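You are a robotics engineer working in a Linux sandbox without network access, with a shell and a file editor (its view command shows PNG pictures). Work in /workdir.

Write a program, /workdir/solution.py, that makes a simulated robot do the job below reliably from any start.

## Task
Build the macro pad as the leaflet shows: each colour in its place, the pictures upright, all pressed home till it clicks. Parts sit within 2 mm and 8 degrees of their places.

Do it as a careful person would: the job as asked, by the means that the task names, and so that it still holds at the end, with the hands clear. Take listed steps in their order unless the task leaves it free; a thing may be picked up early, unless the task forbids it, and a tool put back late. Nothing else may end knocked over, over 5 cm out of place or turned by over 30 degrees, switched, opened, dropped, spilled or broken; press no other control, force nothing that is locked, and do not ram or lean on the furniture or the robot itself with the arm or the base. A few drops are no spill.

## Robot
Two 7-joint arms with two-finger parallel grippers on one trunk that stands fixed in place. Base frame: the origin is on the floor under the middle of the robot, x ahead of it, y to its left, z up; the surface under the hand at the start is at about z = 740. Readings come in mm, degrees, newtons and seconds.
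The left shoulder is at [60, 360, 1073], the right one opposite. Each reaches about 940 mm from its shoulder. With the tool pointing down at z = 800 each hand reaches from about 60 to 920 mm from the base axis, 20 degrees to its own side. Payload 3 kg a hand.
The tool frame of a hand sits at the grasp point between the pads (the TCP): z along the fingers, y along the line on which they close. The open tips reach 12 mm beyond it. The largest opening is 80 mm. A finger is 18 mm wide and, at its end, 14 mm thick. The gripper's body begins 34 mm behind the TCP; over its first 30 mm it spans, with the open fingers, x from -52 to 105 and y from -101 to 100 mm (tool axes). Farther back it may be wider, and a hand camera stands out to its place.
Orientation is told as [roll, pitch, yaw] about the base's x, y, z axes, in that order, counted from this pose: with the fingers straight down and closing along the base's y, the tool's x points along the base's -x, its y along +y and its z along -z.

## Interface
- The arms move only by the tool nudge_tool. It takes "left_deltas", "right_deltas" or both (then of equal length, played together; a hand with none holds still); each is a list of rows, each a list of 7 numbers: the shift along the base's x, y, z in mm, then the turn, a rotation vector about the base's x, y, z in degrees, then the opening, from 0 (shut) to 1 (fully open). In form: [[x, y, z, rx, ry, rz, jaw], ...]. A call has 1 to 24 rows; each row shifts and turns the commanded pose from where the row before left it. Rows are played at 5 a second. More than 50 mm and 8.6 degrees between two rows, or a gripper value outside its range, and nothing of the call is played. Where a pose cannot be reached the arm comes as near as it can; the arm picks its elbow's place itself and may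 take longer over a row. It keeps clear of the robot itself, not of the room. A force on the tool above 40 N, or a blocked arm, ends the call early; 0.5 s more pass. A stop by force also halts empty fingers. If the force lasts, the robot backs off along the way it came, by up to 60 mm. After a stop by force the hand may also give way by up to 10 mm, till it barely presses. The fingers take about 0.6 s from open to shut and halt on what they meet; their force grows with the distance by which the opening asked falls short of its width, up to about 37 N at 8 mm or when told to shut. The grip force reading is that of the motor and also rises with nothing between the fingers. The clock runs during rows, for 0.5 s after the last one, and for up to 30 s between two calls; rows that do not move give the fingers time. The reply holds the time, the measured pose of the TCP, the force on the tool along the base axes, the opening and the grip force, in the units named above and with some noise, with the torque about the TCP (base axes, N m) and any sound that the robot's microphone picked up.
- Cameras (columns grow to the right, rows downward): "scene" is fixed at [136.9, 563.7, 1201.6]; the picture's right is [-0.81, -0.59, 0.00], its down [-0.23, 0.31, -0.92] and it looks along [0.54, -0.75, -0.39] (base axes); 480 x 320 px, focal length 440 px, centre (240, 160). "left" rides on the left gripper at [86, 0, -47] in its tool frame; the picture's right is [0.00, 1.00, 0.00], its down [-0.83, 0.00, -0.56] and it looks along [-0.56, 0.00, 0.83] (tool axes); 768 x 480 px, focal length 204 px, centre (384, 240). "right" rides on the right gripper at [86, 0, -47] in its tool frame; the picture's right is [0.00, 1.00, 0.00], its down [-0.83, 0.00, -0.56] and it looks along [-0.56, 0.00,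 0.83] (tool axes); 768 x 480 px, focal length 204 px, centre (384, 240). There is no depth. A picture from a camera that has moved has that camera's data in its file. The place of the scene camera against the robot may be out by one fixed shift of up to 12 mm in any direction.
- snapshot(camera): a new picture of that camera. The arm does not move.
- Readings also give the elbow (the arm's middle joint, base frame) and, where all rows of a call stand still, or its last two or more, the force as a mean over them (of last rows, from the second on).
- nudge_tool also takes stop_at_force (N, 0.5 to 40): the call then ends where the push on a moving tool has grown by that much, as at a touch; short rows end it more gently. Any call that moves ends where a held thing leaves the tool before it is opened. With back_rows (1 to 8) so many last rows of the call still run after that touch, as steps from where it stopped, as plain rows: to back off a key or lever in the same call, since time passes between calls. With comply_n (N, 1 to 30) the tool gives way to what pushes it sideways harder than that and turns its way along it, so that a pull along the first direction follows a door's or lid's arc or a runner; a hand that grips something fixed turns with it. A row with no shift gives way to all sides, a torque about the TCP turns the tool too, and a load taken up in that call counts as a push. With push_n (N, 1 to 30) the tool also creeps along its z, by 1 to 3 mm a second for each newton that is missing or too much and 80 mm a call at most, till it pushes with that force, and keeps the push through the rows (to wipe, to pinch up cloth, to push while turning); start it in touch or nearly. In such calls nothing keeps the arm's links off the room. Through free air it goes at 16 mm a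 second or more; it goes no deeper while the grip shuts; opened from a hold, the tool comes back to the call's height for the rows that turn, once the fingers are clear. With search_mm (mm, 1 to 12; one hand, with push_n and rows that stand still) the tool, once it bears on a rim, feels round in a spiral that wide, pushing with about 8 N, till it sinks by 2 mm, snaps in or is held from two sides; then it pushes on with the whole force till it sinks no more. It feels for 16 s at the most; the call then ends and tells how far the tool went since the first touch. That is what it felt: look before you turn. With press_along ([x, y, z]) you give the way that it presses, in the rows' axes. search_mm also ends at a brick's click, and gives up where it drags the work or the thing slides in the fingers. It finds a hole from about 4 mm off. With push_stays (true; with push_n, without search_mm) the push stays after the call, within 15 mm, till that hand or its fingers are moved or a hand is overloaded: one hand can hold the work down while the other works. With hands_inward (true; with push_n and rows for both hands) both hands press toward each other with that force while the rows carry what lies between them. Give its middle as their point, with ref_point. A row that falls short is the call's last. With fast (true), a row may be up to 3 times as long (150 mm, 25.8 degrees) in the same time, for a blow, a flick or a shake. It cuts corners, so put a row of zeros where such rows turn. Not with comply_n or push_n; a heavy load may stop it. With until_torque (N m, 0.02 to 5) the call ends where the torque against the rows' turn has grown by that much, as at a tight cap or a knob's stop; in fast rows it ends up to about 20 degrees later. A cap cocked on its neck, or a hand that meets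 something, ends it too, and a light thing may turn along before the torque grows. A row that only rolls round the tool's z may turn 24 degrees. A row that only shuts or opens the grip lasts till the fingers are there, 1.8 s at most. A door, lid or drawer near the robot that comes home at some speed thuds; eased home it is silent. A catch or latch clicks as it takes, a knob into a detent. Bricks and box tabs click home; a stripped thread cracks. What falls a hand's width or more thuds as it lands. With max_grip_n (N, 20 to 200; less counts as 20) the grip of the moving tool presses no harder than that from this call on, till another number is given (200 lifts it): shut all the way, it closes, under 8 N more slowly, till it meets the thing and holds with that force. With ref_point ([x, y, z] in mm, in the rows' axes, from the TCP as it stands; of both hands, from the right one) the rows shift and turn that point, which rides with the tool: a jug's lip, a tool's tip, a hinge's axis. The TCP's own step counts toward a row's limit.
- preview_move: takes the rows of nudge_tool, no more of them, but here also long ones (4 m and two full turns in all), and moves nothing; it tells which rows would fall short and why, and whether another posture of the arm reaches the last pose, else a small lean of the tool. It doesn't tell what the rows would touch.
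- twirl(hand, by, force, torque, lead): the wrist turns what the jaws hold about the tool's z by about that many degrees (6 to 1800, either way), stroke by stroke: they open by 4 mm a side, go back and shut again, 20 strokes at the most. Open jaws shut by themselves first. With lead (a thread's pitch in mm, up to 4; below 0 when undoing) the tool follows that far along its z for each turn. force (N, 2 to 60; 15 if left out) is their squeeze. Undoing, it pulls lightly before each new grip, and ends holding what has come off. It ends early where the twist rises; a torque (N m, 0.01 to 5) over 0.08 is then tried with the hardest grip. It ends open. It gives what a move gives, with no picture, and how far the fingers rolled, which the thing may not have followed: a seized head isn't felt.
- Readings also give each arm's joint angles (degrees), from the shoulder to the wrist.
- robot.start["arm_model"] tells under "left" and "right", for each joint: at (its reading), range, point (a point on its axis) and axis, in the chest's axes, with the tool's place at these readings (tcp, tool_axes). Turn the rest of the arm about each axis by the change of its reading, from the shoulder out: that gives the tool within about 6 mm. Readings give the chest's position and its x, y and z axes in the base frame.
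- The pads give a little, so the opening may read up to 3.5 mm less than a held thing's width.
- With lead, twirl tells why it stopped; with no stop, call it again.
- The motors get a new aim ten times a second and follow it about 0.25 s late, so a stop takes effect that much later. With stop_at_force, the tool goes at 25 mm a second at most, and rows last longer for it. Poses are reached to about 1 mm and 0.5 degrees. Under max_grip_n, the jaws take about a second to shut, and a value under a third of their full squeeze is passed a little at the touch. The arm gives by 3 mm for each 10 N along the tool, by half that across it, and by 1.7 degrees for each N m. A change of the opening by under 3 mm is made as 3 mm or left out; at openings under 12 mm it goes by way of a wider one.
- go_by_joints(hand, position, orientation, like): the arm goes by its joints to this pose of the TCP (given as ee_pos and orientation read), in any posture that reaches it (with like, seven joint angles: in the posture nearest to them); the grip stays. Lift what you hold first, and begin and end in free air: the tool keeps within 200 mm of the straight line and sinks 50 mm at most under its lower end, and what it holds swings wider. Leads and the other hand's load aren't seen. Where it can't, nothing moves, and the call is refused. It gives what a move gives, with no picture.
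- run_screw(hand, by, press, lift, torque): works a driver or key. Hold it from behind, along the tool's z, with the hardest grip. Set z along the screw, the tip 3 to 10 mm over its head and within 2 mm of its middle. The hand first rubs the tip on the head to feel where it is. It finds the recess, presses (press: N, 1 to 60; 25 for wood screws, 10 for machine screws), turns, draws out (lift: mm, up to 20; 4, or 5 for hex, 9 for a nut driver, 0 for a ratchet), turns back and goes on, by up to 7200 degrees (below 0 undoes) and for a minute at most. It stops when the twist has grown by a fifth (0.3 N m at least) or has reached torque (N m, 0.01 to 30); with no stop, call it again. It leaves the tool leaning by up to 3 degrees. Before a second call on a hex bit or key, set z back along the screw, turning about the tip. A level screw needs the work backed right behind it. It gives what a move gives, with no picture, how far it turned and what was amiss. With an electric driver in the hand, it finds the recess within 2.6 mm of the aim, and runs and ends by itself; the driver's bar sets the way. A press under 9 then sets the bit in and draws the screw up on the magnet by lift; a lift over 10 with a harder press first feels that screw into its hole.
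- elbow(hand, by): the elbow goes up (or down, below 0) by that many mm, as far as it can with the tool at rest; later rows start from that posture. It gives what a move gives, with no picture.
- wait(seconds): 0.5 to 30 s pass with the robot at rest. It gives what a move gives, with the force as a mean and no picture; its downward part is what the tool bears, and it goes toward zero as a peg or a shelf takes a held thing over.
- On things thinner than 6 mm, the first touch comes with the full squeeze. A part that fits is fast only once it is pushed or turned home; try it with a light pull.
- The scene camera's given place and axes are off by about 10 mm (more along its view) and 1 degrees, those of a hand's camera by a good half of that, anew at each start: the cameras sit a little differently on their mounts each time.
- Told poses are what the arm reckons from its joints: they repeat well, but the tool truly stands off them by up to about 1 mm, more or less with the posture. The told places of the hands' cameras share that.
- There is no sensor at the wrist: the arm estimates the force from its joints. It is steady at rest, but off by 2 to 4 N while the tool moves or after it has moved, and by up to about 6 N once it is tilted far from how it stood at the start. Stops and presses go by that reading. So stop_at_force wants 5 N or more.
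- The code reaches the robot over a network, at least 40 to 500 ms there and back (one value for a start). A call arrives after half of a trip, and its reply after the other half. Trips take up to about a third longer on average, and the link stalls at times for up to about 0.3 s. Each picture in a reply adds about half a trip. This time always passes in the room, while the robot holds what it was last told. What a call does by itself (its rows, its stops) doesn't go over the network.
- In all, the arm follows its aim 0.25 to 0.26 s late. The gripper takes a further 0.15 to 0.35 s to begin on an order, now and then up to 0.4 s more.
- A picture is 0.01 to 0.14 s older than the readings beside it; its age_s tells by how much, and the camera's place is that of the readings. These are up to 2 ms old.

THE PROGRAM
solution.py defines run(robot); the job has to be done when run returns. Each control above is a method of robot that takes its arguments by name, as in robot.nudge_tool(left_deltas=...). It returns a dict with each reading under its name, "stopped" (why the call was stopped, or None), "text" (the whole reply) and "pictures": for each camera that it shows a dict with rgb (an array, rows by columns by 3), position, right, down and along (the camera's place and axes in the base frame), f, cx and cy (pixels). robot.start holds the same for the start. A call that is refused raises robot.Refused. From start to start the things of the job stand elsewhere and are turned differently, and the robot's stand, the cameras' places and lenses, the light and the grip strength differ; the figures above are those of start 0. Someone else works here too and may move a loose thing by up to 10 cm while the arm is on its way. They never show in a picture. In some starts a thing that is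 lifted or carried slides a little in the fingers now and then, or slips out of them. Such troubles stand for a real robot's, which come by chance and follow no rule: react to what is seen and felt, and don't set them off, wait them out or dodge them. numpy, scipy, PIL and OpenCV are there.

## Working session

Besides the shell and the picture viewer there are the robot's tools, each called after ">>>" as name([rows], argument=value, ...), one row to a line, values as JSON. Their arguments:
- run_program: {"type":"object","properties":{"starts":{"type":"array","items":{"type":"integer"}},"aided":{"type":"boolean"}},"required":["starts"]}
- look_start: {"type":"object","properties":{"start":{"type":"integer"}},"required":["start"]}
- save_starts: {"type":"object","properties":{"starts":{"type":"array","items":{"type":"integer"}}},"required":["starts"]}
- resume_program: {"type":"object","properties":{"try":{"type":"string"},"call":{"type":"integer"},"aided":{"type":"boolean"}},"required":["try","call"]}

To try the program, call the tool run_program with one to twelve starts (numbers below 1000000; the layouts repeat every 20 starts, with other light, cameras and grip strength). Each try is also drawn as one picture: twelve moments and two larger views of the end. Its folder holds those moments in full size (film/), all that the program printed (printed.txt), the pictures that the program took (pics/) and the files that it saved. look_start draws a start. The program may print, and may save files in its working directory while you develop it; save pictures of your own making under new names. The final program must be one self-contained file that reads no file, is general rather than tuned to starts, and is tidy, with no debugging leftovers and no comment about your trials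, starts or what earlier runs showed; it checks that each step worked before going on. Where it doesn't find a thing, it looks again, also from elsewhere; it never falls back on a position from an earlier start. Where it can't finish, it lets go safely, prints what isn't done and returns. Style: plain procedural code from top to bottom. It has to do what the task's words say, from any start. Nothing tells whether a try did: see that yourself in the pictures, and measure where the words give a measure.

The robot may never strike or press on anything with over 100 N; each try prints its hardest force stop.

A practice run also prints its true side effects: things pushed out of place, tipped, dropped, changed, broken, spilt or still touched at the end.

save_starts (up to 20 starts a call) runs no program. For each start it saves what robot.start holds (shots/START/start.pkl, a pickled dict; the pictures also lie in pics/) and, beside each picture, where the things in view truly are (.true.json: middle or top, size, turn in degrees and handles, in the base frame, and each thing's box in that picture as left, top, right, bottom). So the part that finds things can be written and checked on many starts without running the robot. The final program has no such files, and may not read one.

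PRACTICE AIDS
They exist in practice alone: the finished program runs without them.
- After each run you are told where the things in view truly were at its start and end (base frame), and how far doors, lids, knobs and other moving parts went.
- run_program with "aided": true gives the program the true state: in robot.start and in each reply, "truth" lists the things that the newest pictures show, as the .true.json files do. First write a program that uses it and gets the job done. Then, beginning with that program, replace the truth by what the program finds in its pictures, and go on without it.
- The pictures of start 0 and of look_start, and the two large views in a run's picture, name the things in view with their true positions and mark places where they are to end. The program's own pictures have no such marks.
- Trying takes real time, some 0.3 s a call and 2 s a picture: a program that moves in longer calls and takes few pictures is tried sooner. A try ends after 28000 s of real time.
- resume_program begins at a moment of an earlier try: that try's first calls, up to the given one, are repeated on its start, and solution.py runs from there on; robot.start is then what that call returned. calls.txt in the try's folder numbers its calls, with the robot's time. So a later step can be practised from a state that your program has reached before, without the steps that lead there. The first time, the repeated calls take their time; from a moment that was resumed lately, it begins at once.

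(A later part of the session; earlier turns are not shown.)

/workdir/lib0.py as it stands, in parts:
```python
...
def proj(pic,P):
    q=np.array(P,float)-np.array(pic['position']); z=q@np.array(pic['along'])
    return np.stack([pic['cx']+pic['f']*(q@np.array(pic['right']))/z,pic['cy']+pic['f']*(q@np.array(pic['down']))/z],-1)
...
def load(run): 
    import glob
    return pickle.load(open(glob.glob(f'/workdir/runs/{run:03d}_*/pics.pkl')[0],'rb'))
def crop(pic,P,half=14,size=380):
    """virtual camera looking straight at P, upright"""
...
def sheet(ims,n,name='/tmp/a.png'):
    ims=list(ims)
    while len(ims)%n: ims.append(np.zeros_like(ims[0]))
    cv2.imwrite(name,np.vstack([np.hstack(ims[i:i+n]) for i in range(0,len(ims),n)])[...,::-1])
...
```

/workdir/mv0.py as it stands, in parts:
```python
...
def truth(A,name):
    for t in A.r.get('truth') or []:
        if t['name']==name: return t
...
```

View /tmp/a.png

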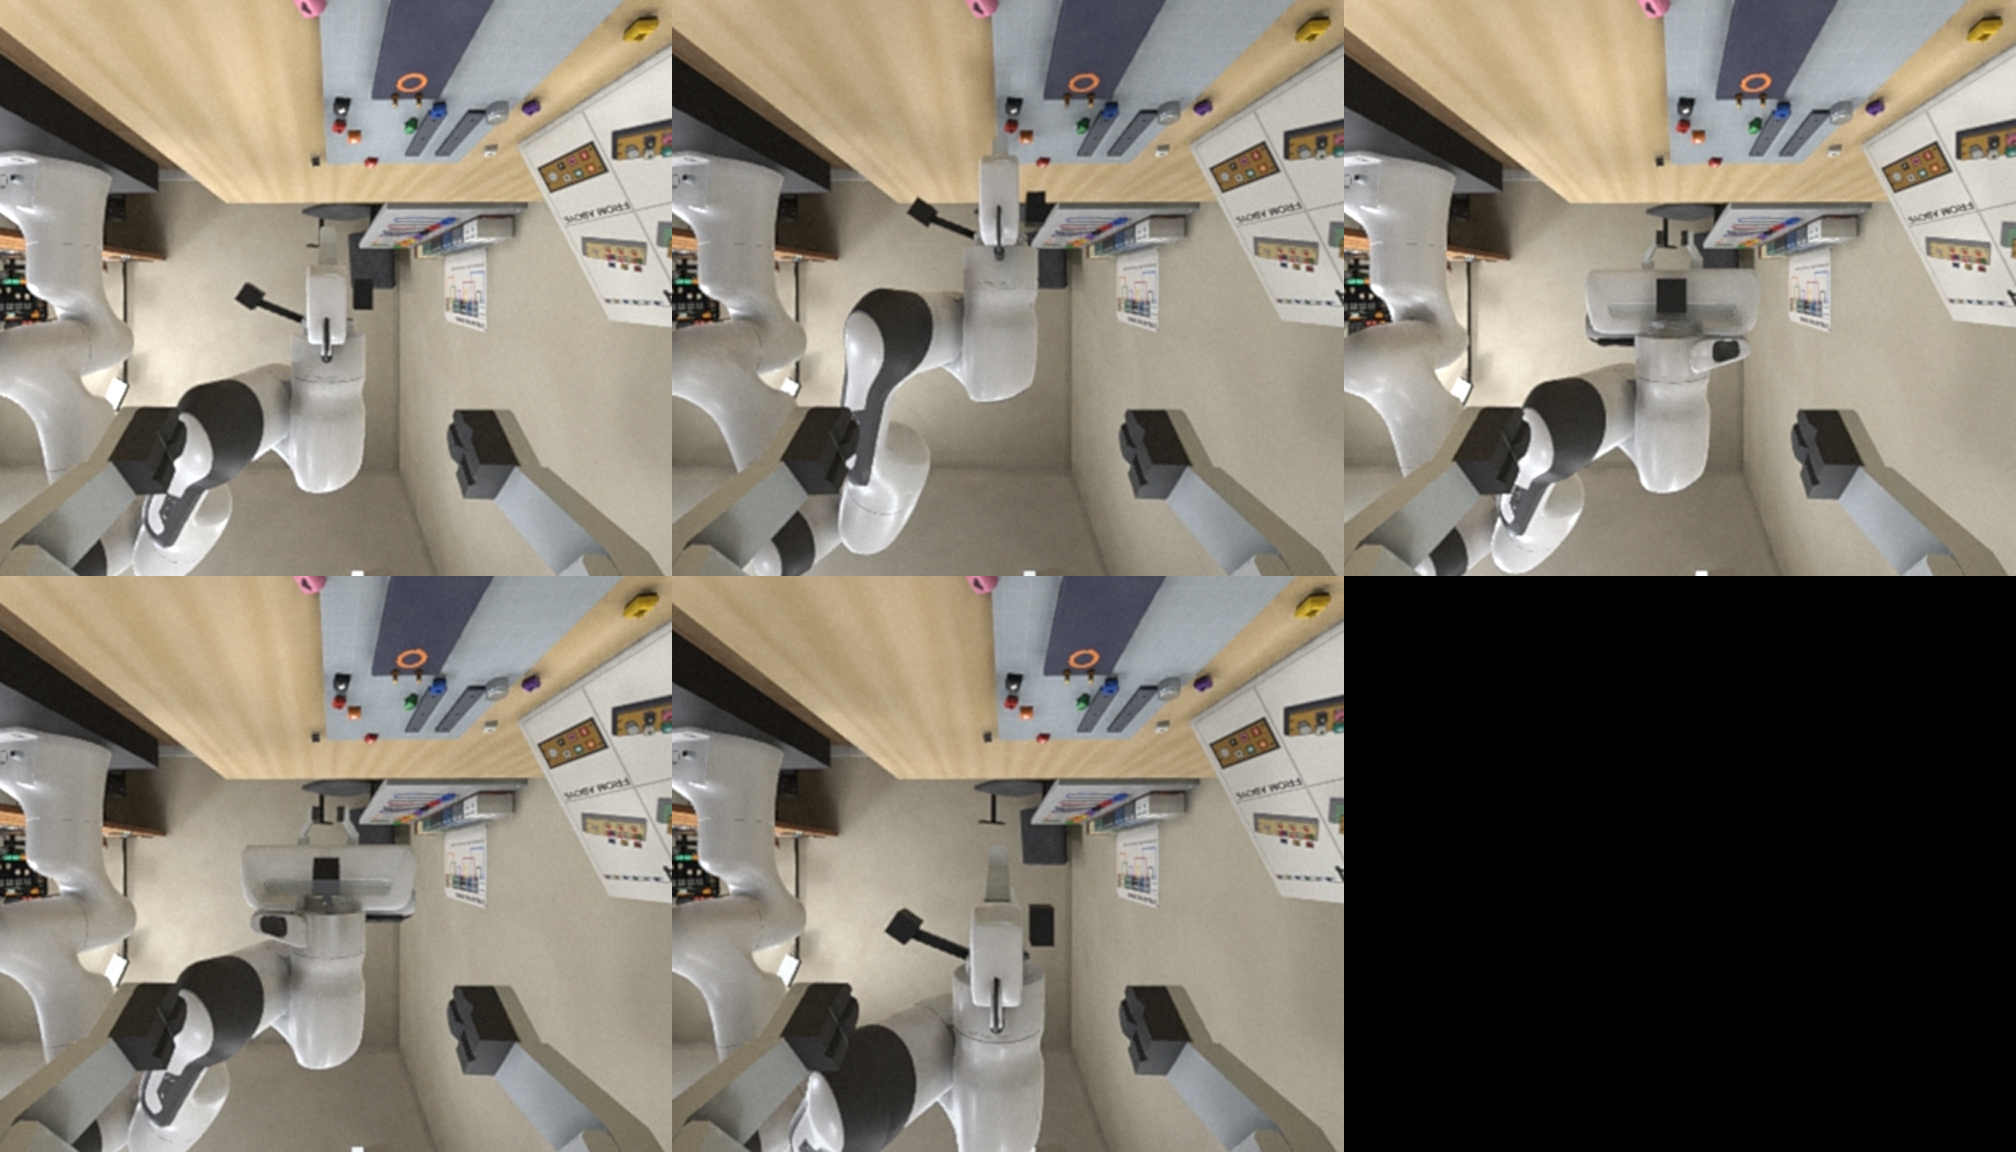

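```bash
cd /workdir; cat > /tmp/v.py <<'E'
from lib0 import *
P=load(10)
ims=[]
for p in [P[4],P[3]]:
    c=np.array(p['state']['right_ee_pos']); s=2.5
    xs=c[0]-180+(np.arange(int(330*s))+.5)/s; zs=c[2]+330-(np.arange(int(360*s))+.5)/s
    Q=np.stack(np.broadcast_arrays(xs[None,:],c[1],zs[:,None]),-1)
    uv=(proj(p,Q)-.5).astype(np.float32)
    im=cv2.remap(p['rgb'],uv[...,0],uv[...,1],cv2.INTER_CUBIC)
    for x in range(-150,151,50):
        u=int((x+180)*s); cv2.line(im,(u,0),(u,900),(255,0,0),1); cv2.putText(im,str(x),(u,15),0,.5,(255,0,0))
    for z in range(0,331,50):
        v=int((330-z)*s); cv2.line(im,(0,v),(900,v),(255,0,0),1); cv2.putText(im,str(z),(0,v),0,.5,(255,0,0))
    ims.append(im)
sheet(ims,2)
E
PYTHONPATH=. python3 /tmp/v.py; python3 -c "
import pickle
d=pickle.load(open('/workdir/shots/0/start.pkl','rb'))
print(d.keys()); 
import pprint; pprint.pprint(d['arm_model'],width=200)"
```

```text
dict_keys(['stopped', 'text', 'time', 'left_ee_pos', 'left_orientation', 'left_contact_force', 'left_ft_torque', 'left_gripper_width', 'left_finger_force', 'left_joint angles', 'left_elbow', 'right_ee_pos', 'right_orientation', 'right_contact_force', 'right_ft_torque', 'right_gripper_width', 'right_finger_force', 'right_joint angles', 'right_elbow', 'chest position', 'chest axes', 'pictures', 'arm_model'])
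{'left': {'at': [7.19, -9.58, 6.05, 130.28, 1.16, 59.24, 12.61],
          'axis': [[0.0, 0.0, -1.0], [0.1251, 0.9921, 0.0], [0.1652, -0.0208, -0.986], [0.2276, 0.9736, 0.0176], [-0.8389, 0.1869, 0.5113], [0.2175, 0.9761, 0.0002], [-0.0002, -0.0001, 1.0]],
          'point': [[60.0, 360.0, 0.0], [60.0, 360.0, 0.0], [7.8, 366.6, 311.6], [87.0, 347.8, 325.2], [449.9, 265.3, 199.8], [449.9, 265.3, 199.8], [535.8, 246.1, 92.8]],
          'range': [[-164.0, 164.0], [-99.0, 99.0], [-164.0, 164.0], [6.0, 174.0], [-164.0, 164.0], [-33.0, 179.0], [-209.0, 119.0]],
          'slides': [False, False, False, False, False, False, False],
          'tcp': [535.8, 246.1, -7.2],
          'tool_axes': [[-1.0, -0.0008, -0.0002], [-0.0008, 1.0, 0.0001], [0.0002, 0.0001, -1.0]]},
 'right': {'at': [4.73, -11.04, 3.77, 129.88, 0.83, 61.14, 8.01],
           'axis': [[0.0, 0.0, 1.0], [-0.0825, 0.9966, 0.0], [-0.1909, -0.0158, 0.9815], [-0.1467, 0.9891, -0.0126], [0.8673, 0.1225, -0.4826], [-0.1397, 0.9902, 0.0001], [0.0001, 0.0002, -1.0]],
           'point': [[60.0, -360.0, 0.0], [60.0, -360.0, 0.0], [-0.3, -365.0, 310.1], [79.7, -352.9, 325.9], [452.0, -299.2, 212.9], [452.0, -299.2, 212.9], [539.2, -286.8, 105.9]],
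           'range': [[-164.0, 164.0], [-99.0, 99.0], [-164.0, 164.0], [6.0, 174.0], [-164.0, 164.0], [-33.0, 179.0], [-209.0, 119.0]],
           'slides': [False, False, False, False, False, False, False],
           'tcp': [539.2, -286.8, 5.9],
           'tool_axes': [[-1.0, -0.0004, -0.0001], [-0.0004, 1.0, 0.0002], [0.0001, 0.0002, -1.0]]}}Traceback (most recent call last):
  File "/tmp/v.py", line 1, in <module>
    from lib0 import *
  File "/workdir/lib0.py", line 18, in <module>
    import cv2
ModuleNotFoundError: No module named 'cv2'
```

View /tmp/a.png

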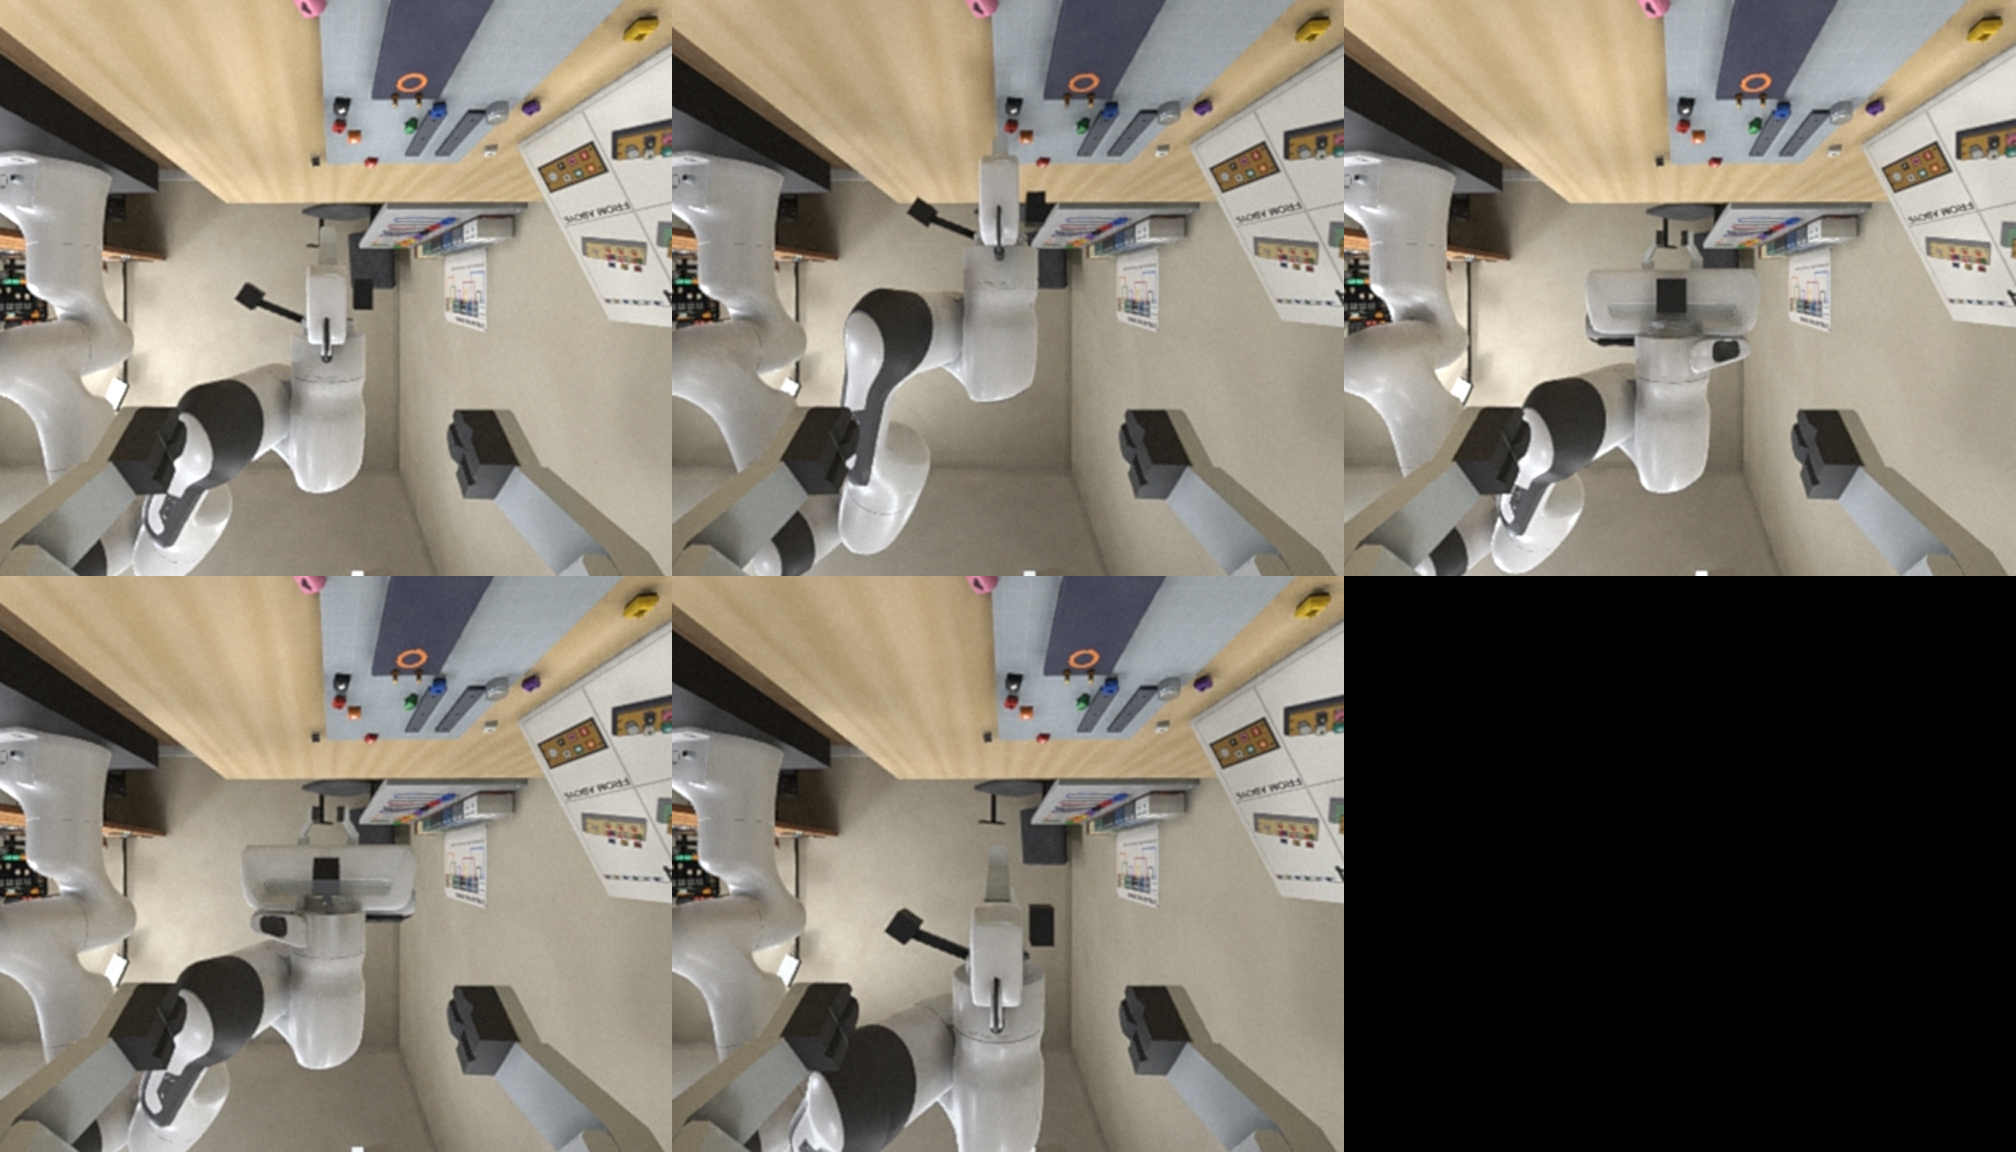

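```bash
cd /workdir; echo $PYTHONPATH; python3 - < /tmp/v.py
```

```text
(no output)
```

View /tmp/a.png

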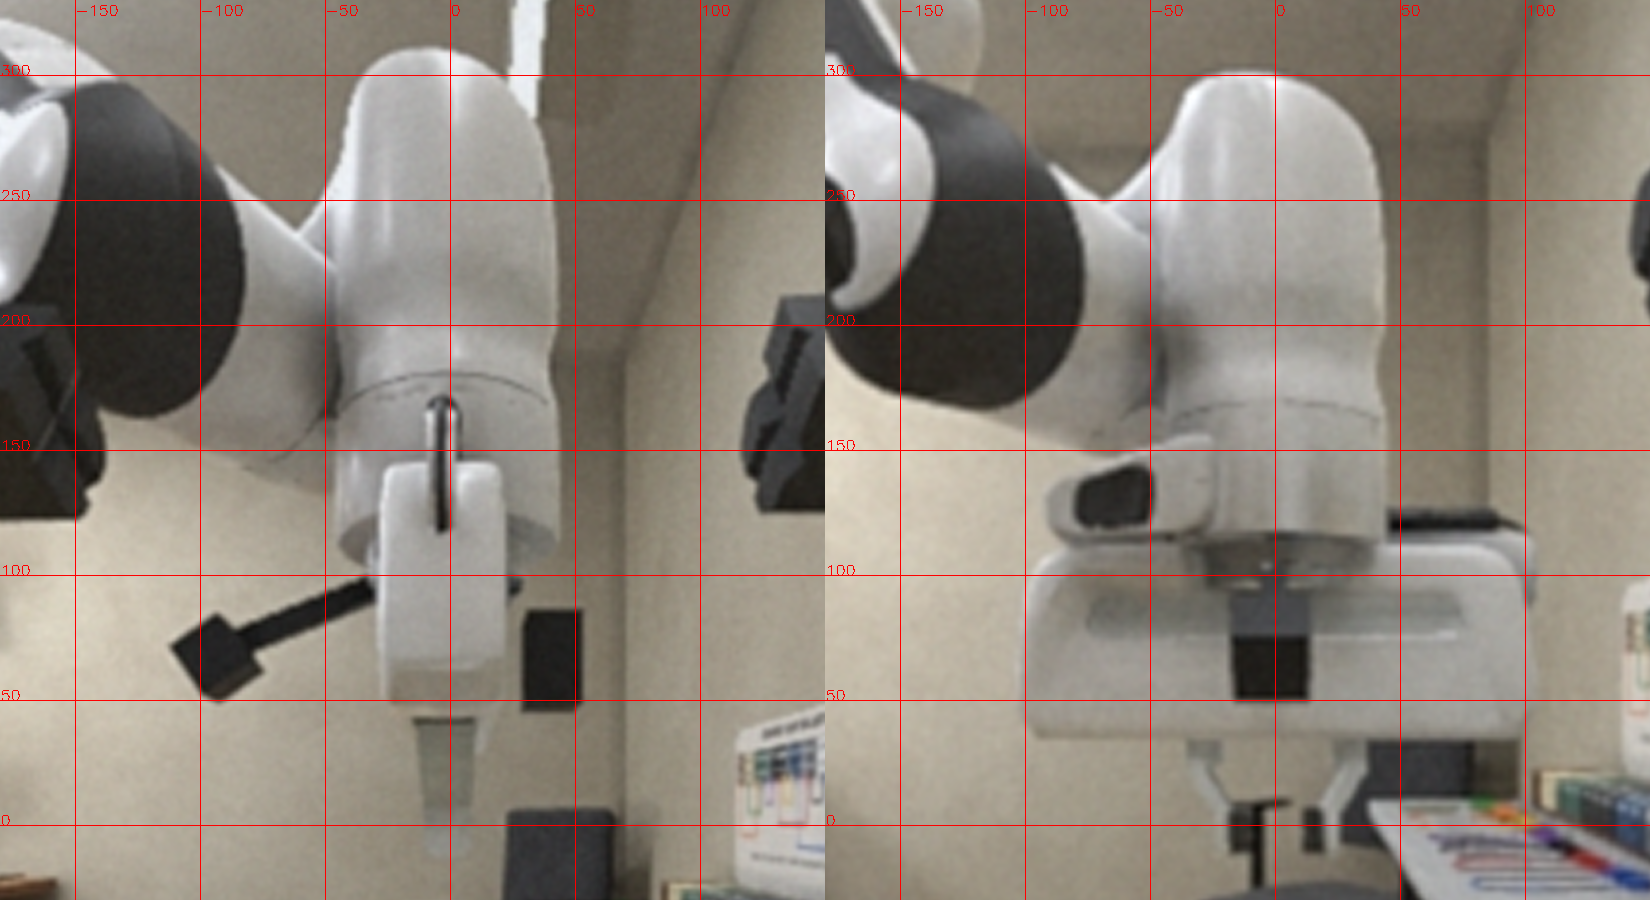

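```bash
cd /workdir; mkdir -p dev; cat > base1.py <<'E'
import numpy as np, pickle
from types import SimpleNamespace
from scipy.spatial.transform import Rotation
SIDE={'left':1,'right':-1}
DOWN=np.diag([-1.,1,-1,1])
def shift(x=0,y=0,z=0):
    T=np.eye(4); T[:3,3]=x,y,z; return T
def turn(roll=0,pitch=0,yaw=0):
    T=np.eye(4); T[:3,:3]=Rotation.from_euler('xyz',[roll,pitch,yaw],degrees=True).as_matrix(); return T
def hand_pose(p,roll=0,pitch=0,yaw=0): return shift(*p)@turn(roll,pitch,yaw)@DOWN
def tool(job,hand): return hand_pose(job.reply[hand+'_ee_pos'],*job.reply[hand+'_orientation'])
def bearing(hand,p): return np.degrees(np.arctan2(p[1]-360*SIDE[hand],p[0]-60))
def angles(hand,T):
    r,p,y=Rotation.from_matrix((T@DOWN)[:3,:3]).as_euler('xyz',degrees=True)
    mid=bearing(hand,T[:3,3])-45*SIDE[hand]
    return np.array([r,p,mid+(y-mid+180)%360-180])
def rows_to(hand,A,B,jaw,step=40):
    a,b=angles(hand,A),angles(hand,B)
    n=int(max(np.linalg.norm(B[:3,3]-A[:3,3])/step,np.abs(b-a).sum()/8.3))+1
    R=Rotation.from_euler('xyz',np.linspace(a,b,n+1),degrees=True)
    w=(R[1:]*R[:-1].inv()).as_rotvec(degrees=True)
    return [[*map(float,(B[:3,3]-A[:3,3])/n),*map(float,v),jaw/80] for v in w]
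def move(job,hand,*goals,jaw=None,step=40,still=1,**k):
    if jaw is not None: job.jaw[hand]=jaw
    rows=[];A=tool(job,hand)
    for B in goals:
        rows+=rows_to(hand,A,B,job.jaw[hand],step);A=B
    rows+=[[0]*6+[job.jaw[hand]/80]]*still
    for i in range(0,len(rows),24):
        job.reply=job.robot.nudge_tool(**{hand+'_deltas':rows[i:i+24]},**k)
        if job.reply['stopped']: print('stopped',job.reply['stopped']); return False
    return True
def settle(job,hand,T,tol=.35,n=3):
    for i in range(n):
        E=np.linalg.inv(T)@tool(job,hand)
        if np.linalg.norm(E[:3,3])<tol and Rotation.from_matrix(E[:3,:3]).magnitude()<.008: break
        move(job,hand,T,still=2)
def snap(job,hand,tag=''):
    r=job.robot.snapshot(camera=hand); pic=r['pictures'][hand]
    pic.update(tag=tag,hand=hand,state={k:v for k,v in job.reply.items() if k not in('pictures','text','arm_model','truth')},truth=r.get('truth'))
    job.pics.append(pic)
    for t in r.get('truth') or []: job.truth[t['name']]=t
    return pic
def new_job(robot):
    return SimpleNamespace(robot=robot,reply=robot.start,jaw={h:min(80,robot.start[h+'_gripper_width']) for h in SIDE},pics=[],truth={t['name']:t for t in robot.start.get('truth') or []})
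def dump(job): pickle.dump(job.pics,open('pics.pkl','wb'))
def state(job,h):
    r=job.reply
    extra=[l for l in r['text'].split('\n') if not l.startswith(('time','left_','right_','chest','left joints','right joints','stops so far'))]
    return f"t={r['time']} p={r[h+'_ee_pos']} o={r[h+'_orientation']} F={r[h+'_contact_force']} w={r[h+'_gripper_width']} g={r[h+'_finger_force']} {'STOP ' if r['stopped'] else ''}{[e[:170] for e in extra] or ''}"
E
cat > solution.py <<'E'
import sys
sys.path.insert(0,'/workdir')
from base1 import *
def view(P,pitch,yaw,q): return hand_pose(P,0,pitch,yaw)@shift(*(-np.array(q,float)))
def run(robot):
    job=new_job(robot)
    park={h:hand_pose((400,450*SIDE[h],1000)) for h in SIDE}
    move(job,'left',park['left'])
    for hand in ('right','left'):
        s=SIDE[hand]
        move(job,hand,hand_pose((560,60*s,960)),jaw=80,still=2); snap(job,hand,'over')
        b=np.array(job.truth['macro pad base']['centre']); P=np.array([b[0],b[1]-46,757.5])
        for yaw,pitch,q in [(0,-15,(0,0,140)),(0,0,(20,45,60)),(0,0,(30,-45,60)),(90,-20,(0,0,75)),(90,0,(80,-45,55)),(90,0,(0,45,55)),(90,30,(40,0,80)),(180,30,(40,0,130)),(180,0,(80,45,55)),(180,0,(0,-45,55))]:
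            T=view(P,pitch,-s*yaw,q); move(job,hand,T,still=3); snap(job,hand,'cal')
        move(job,hand,hand_pose(P+[-60,0,100],yaw=180))
        ys=(-30,-190,-350) if hand=='right' else (130,290)
        for i,dy in enumerate(ys):
            for dx in ((-60,70),(70,-60))[i%2]:
                move(job,hand,hand_pose((b[0]+dx-50,b[1]+dy+30,880),yaw=180),still=2); snap(job,hand,'survey')
        for name,t in sorted(job.truth.items(),key=lambda kv:kv[1]['centre'][1]*s):
            c=np.array(job.truth[name]['centre'])
            if name in('macro pad base',) or not any(k in name for k in('switch','keycap','knob','circuit')): continue
            if (c[1]>0)!=(hand=='left'): continue
            big=name in('circuit board','switch plate')
            for q in [(80,45),(80,-45),(0,0)]:
                z=825 if big else 803
                T=view([c[0],c[1],z],0,180,(*q,0))
                d=T[:2,3]-[60,360*s]; r=np.linalg.norm(d)
                if r>775: T[:2,3]-=d/r*(r-775)
                T[0,3]=min(T[0,3],b[0]+120)
                move(job,hand,T,jaw=40,still=2); snap(job,hand,name)
        T=tool(job,hand); move(job,hand,shift(-60,0,120)@T,park[hand])
    dump(job)
E
```

```text
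(no output)
```

>>> run_program(starts=[20,21], aided=true)

```text
start 20: the program ran to its end; ended at 232 s after 161 calls; force stops 0; side effects: none; picture: runs/011_start20/film.png
truly, at the start (base frame, mm): circuit board middle [603.0, 165.0, 775.0], turned -90.0 degrees; switch plate middle [701.0, 165.0, 761.0], turned -90.0 degrees; volume knob middle [742.0, -139.0, 756.0], turned -19.0 degrees; red switch middle [563.0, -165.0, 757.0], turned 165.0 degrees; orange play keycap middle [584.0, -202.0, 753.0], turned 4.0 degrees; yellow switch middle [800.0, -29.0, 749.0], turned -85.0 degrees; teal camera keycap middle [642.0, 72.0, 753.0], turned 77.0 degrees; blue switch middle [673.0, -130.0, 757.0], turned -170.0 degrees; white bell keycap middle [797.0, -269.0, 745.0], turned 103.0 degrees; green switch middle [651.0, -168.0, 756.0], turned -110.0 degrees; red microphone keycap middle [617.0, -292.0, 753.0], turned 161.0 degrees; white switch middle [527.0, -301.0, 748.0], turned -85.0 degrees; pink heart keycap middle [538.0, 4.0, 751.0], turned -56.0 degrees; purple switch middle [782.0, -142.0, 749.0], turned -37.0 degrees; black flash keycap middle [565.0, -127.0, 753.0], turned -10.0 degrees; macro pad base middle [630.0, -30.0, 760.0], turned -90.0 degrees
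truly, at the end (base frame, mm): circuit board middle [603.0, 165.0, 775.0], turned -90.0 degrees; switch plate middle [701.0, 165.0, 761.0], turned -90.0 degrees; volume knob middle [742.0, -139.0, 756.0], turned -19.0 degrees; red switch middle [563.0, -165.0, 757.0], turned 165.0 degrees; orange play keycap middle [584.0, -202.0, 753.0], turned 4.0 degrees; yellow switch middle [800.0, -29.0, 749.0], turned -85.0 degrees; teal camera keycap middle [642.0, 72.0, 753.0], turned 77.0 degrees; blue switch middle [673.0, -130.0, 757.0], turned -170.0 degrees; white bell keycap middle [797.0, -269.0, 745.0], turned 103.0 degrees; green switch middle [651.0, -168.0, 756.0], turned -110.0 degrees; red microphone keycap middle [617.0, -292.0, 753.0], turned 161.0 degrees; white switch middle [527.0, -301.0, 748.0], turned -85.0 degrees; pink heart keycap middle [538.0, 4.0, 751.0], turned -56.0 degrees; purple switch middle [782.0, -142.0, 749.0], turned -37.0 degrees; black flash keycap middle [565.0, -127.0, 753.0], turned -10.0 degrees

start 21: the program ran to its end; ended at 244 s after 161 calls; force stops 0; side effects: none; picture: runs/011_start21/film.png
truly, at the start (base frame, mm): circuit board middle [653.0, 215.0, 775.0], turned -90.0 degrees; switch plate middle [751.0, 215.0, 761.0], turned -90.0 degrees; volume knob middle [827.0, -80.0, 748.0], turned 77.0 degrees; red switch middle [686.0, -114.0, 757.0], turned 61.0 degrees; orange play keycap middle [610.0, -65.0, 753.0], turned -117.0 degrees; yellow switch middle [758.0, -32.0, 757.0], turned 68.0 degrees; teal camera keycap middle [610.0, -106.0, 753.0], turned 148.0 degrees; blue switch middle [580.0, -21.0, 749.0], turned -92.0 degrees; white bell keycap middle [577.0, -149.0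, 745.0], turned 62.0 degrees; green switch middle [686.0, -77.0, 757.0], turned 94.0 degrees; red microphone keycap middle [822.0, -226.0, 751.0], turned 58.0 degrees; white switch middle [775.0, -233.0, 757.0], turned -16.0 degrees; pink heart keycap middle [575.0, -232.0, 745.0], turned -104.0 degrees; purple switch middle [752.0, -190.0, 756.0], turned -61.0 degrees; black flash keycap middle [718.0, -239.0, 753.0], turned 25.0 degrees; macro pad base middle [680.0, 20.0, 760.0], turned -90.0 degrees
truly, at the end (base frame, mm): circuit board middle [653.0, 215.0, 775.0], turned -90.0 degrees; switch plate middle [751.0, 215.0, 761.0], turned -90.0 degrees; volume knob middle [827.0, -80.0, 748.0], turned 77.0 degrees; red switch middle [686.0, -114.0, 757.0], turned 61.0 degrees; orange play keycap middle [610.0, -65.0, 753.0], turned -117.0 degrees; yellow switch middle [758.0, -32.0, 757.0], turned 68.0 degrees; teal camera keycap middle [610.0, -106.0, 753.0], turned 148.0 degrees; blue switch middle [580.0, -21.0, 749.0], turned -92.0 degrees; white bell keycap middle [577.0, -149.0, 745.0], turned 62.0 degrees; green switch middle [686.0, -77.0, 757.0], turned 94.0 degrees; red microphone keycap middle [822.0, -226.0, 751.0], turned 58.0 degrees; white switch middle [775.0, -233.0, 757.0], turned -16.0 degrees; pink heart keycap middle [575.0, -232.0, 745.0], turned -104.0 degrees; purple switch middle [752.0, -190.0, 756.0], turned -61.0 degrees; black flash keycap middle [718.0, -239.0, 753.0], turned 25.0 degrees
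```

```bash
cd /workdir; python3 - <<'E'
import pickle,numpy as np,cv2
from lib0 import sheet
P=pickle.load(open('runs/011_start21/pics.pkl','rb'))
print([(p['tag'],p['hand'][0]) for p in P if p['tag'] in('over','survey')])
ims=[p['rgb'] for p in P if p['tag'] in('over','survey')]
sheet([cv2.resize(i,None,fx=.83,fy=.83,interpolation=cv2.INTER_AREA) for i in ims],3)
for p in P:
    if p['tag']=='cal': print(p['hand'],p['state'][p['hand']+'_ee_pos'],p['state'][p['hand']+'_orientation'],p['state'][p['hand']+'_joint angles'],p['f'])
E
```

```text
[('over', 'r'), ('survey', 'r'), ('survey', 'r'), ('survey', 'r'), ('survey', 'r'), ('survey', 'r'), ('survey', 'r'), ('over', 'l'), ('survey', 'l'), ('survey', 'l'), ('survey', 'l'), ('survey', 'l')]
right [643.4, -25.7, 892.8] [0.1, -15.0, -0.2] [23.1, 29.4, 7.6, 109.1, -22.1, 30.3, 47.5] 203.7
right [700.1, -71.7, 818.3] [0.1, 0.1, 0.0] [14.0, 46.2, 12.3, 89.0, -12.1, 46.2, 31.0] 203.7
right [709.9, 19.3, 817.0] [0.1, 0.1, 0.0] [22.0, 56.1, 12.0, 70.8, -12.1, 54.4, 35.8] 203.7
right [680.8, -52.3, 828.3] [-0.4, -20.1, 90.1] [-14.4, 51.9, 42.6, 99.1, -23.1, 34.3, -57.5] 203.7
right [634.8, 53.8, 812.7] [0.1, 0.0, 90.0] [11.7, 52.3, 30.2, 85.7, -30.9, 50.6, -37.7] 203.7
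right [725.1, -26.3, 811.9] [0.1, 0.0, 90.0] [6.9, 58.4, 28.4, 73.2, -29.3, 55.7, -49.6] 203.7
right [681.8, 44.7, 806.7] [-0.1, 28.6, 90.2] [34.2, 78.2, 15.7, 30.6, -37.0, 92.2, -44.8] 203.7
right [580.5, -25.9, 850.0] [-0.2, 30.1, 179.8] [11.0, 29.2, 20.5, 119.8, -80.1, 23.1, -79.7] 203.7
right [600.4, 18.9, 812.8] [0.4, 0.1, 180.0] [2.1, 47.8, 37.3, 98.9, -38.5, 47.0, -122.2] 203.7
right [679.4, -71.6, 811.7] [-0.1, -0.2, -179.9] [-5.4, 50.9, 36.1, 92.7, -37.0, 49.1, -134.5] 203.7
left [643.3, -25.6, 893.4] [-0.1, -14.8, 0.0] [28.0, 33.5, 6.9, 101.7, -21.3, 34.3, 49.9] 203.7
left [700.6, -71.3, 817.0] [0.3, -0.1, -0.1] [27.0, 60.9, 11.6, 61.7, -12.2, 58.6, 39.0] 203.7
left [710.3, 19.2, 817.9] [-0.2, -0.2, 0.4] [19.1, 51.8, 11.3, 78.6, -11.4, 50.5, 33.8] 203.7
left [679.1, -0.3, 827.6] [0.1, -20.1, -90.1] [-6.7, 53.7, 40.2, 93.5, -21.5, 35.4, -55.0] 203.7
left [722.6, -100.4, 813.6] [-0.2, -1.1, -90.1] [27.9, 81.9, 26.6, 25.1, -26.3, 75.0, -51.1] 203.7
left [634.6, -25.7, 812.3] [0.0, 0.3, -89.9] [10.3, 49.1, 28.3, 90.7, -29.3, 47.9, -39.5] 203.7
left [668.3, -83.3, 808.0] [0.3, 22.9, -90.0] [37.1, 81.6, 15.5, 23.6, -32.4, 91.6, -44.8] 203.7
left [579.6, -25.4, 850.2] [-0.1, 29.9, 179.8] [16.6, 32.5, 20.5, 114.1, -74.6, 27.1, -82.1] 203.7
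left [600.8, 18.5, 812.6] [-0.1, 0.2, -179.9] [-1.6, 44.5, 36.6, 104.4, -37.5, 43.7, -124.6] 203.7
left [680.0, -71.0, 812.7] [-0.1, 0.2, -179.9] [12.8, 62.4, 34.1, 68.6, -35.6, 59.1, -129.5] 203.7
```

View /tmp/a.png

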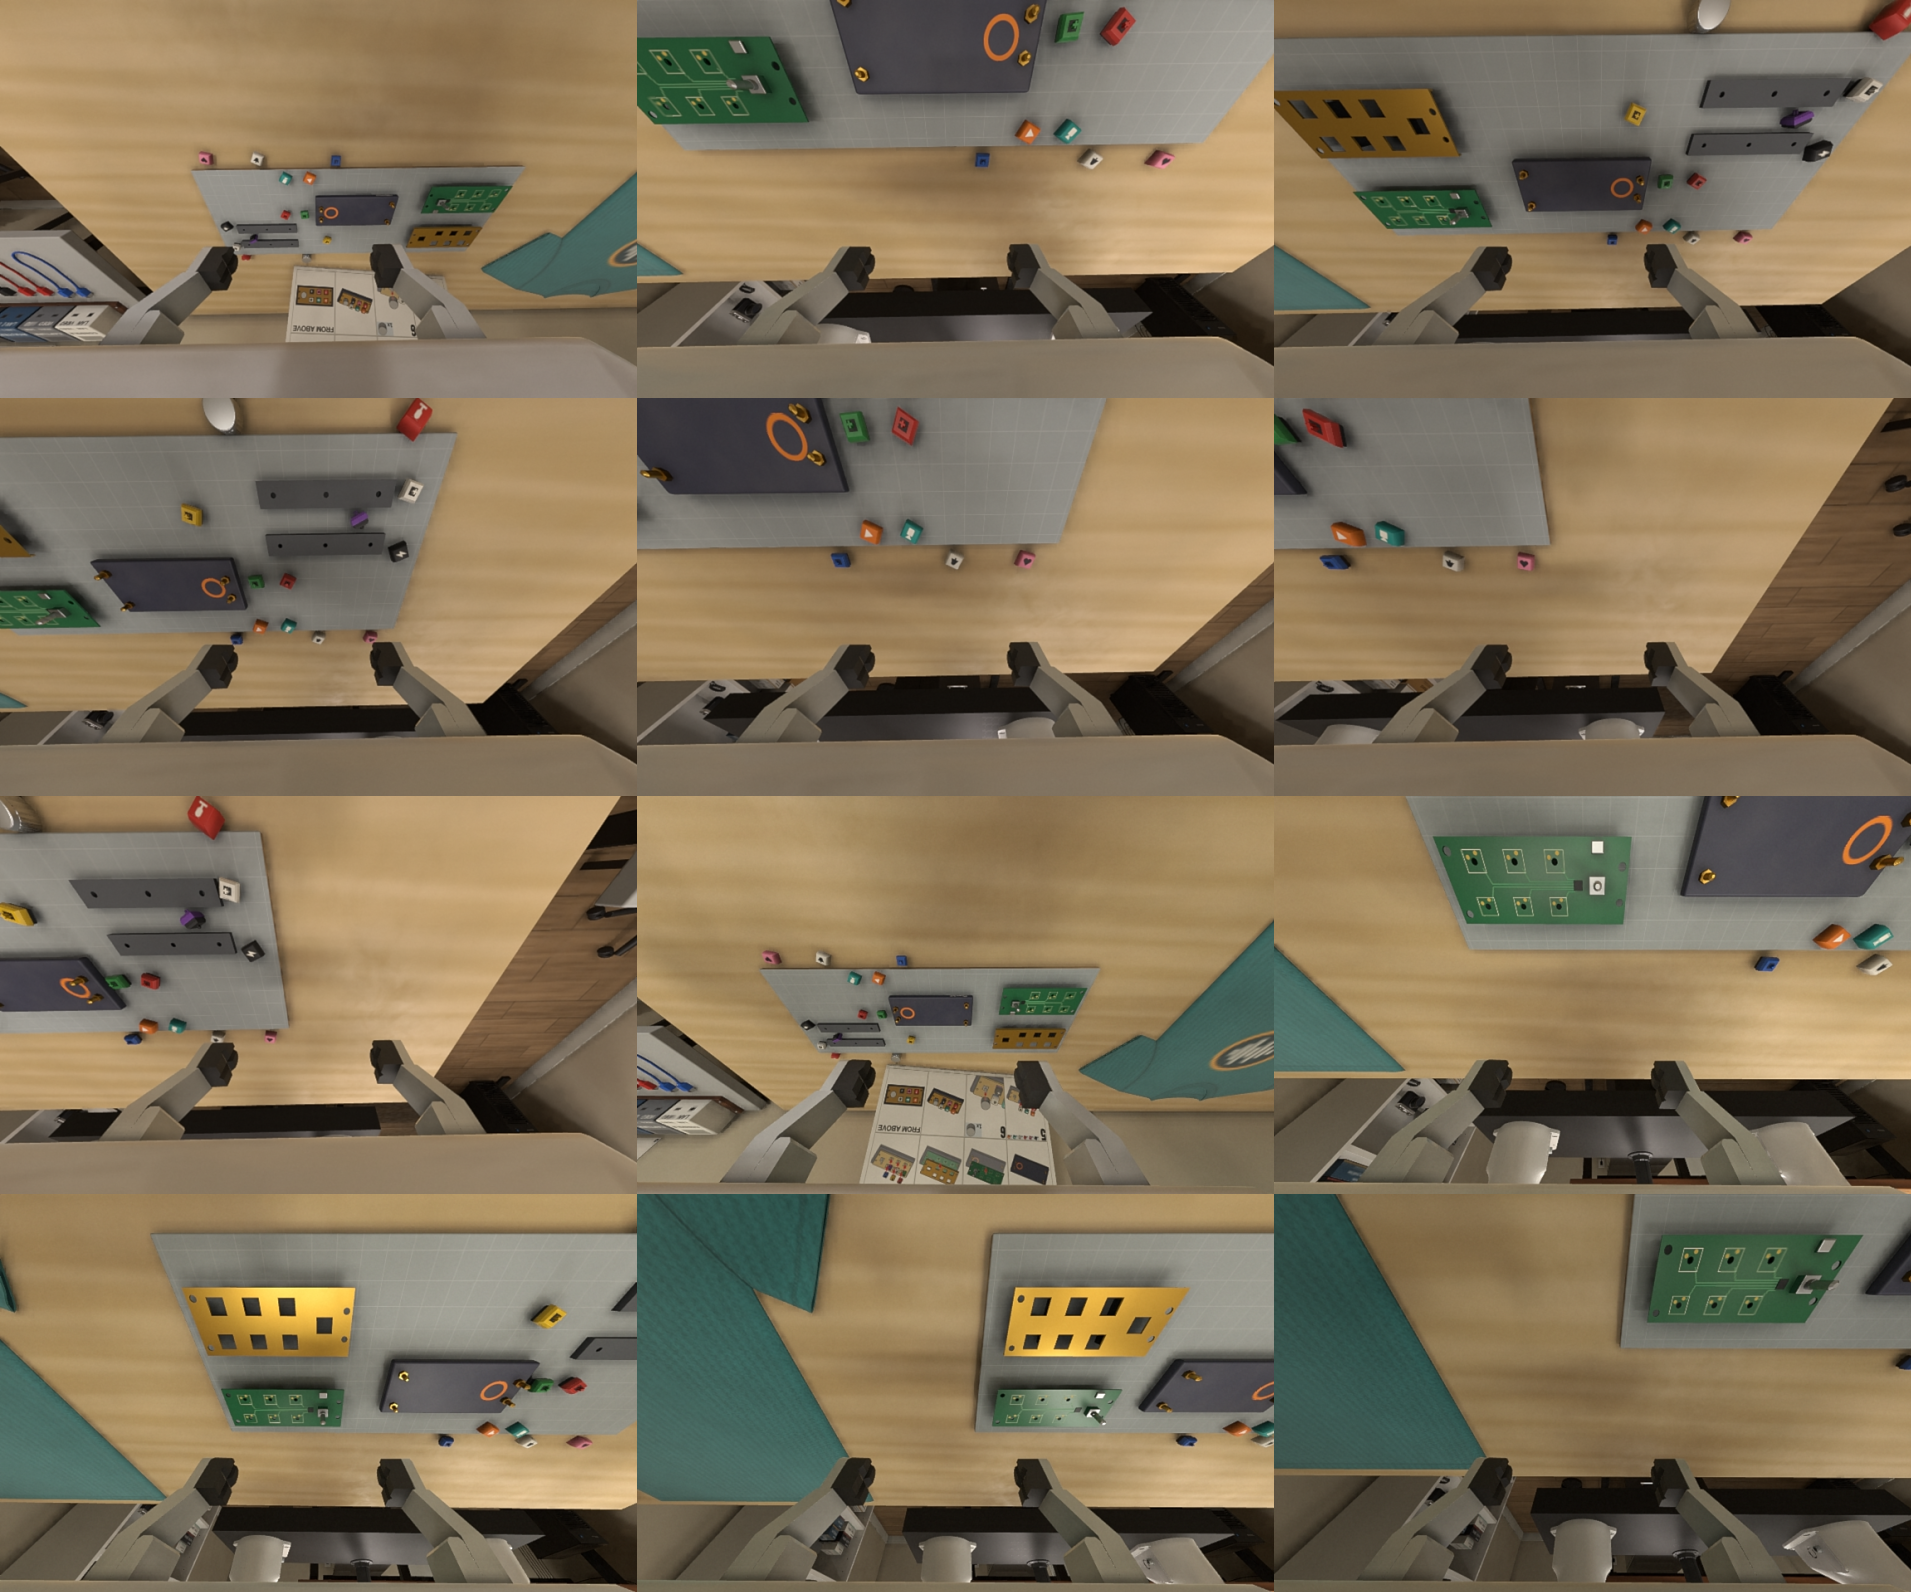

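```bash
cd /workdir; python3 - <<'E'
import pickle,numpy as np,cv2
from lib0 import *
ims=[]
for s in (20,21):
  P=pickle.load(open(f'runs/011_start{s}/pics.pkl','rb'))
  for p in P:
    if any(k in p['tag'] for k in('switch','keycap','knob')) and 'plate' not in p['tag']:
        t=[t for t in p['truth'] if t['name']==p['tag']]
        ims.append(crop(p,t[0]['centre'],20,160) if t else np.zeros((160,160,3),np.uint8))
sheet(ims,12)
E
```

```text
(no output)
```

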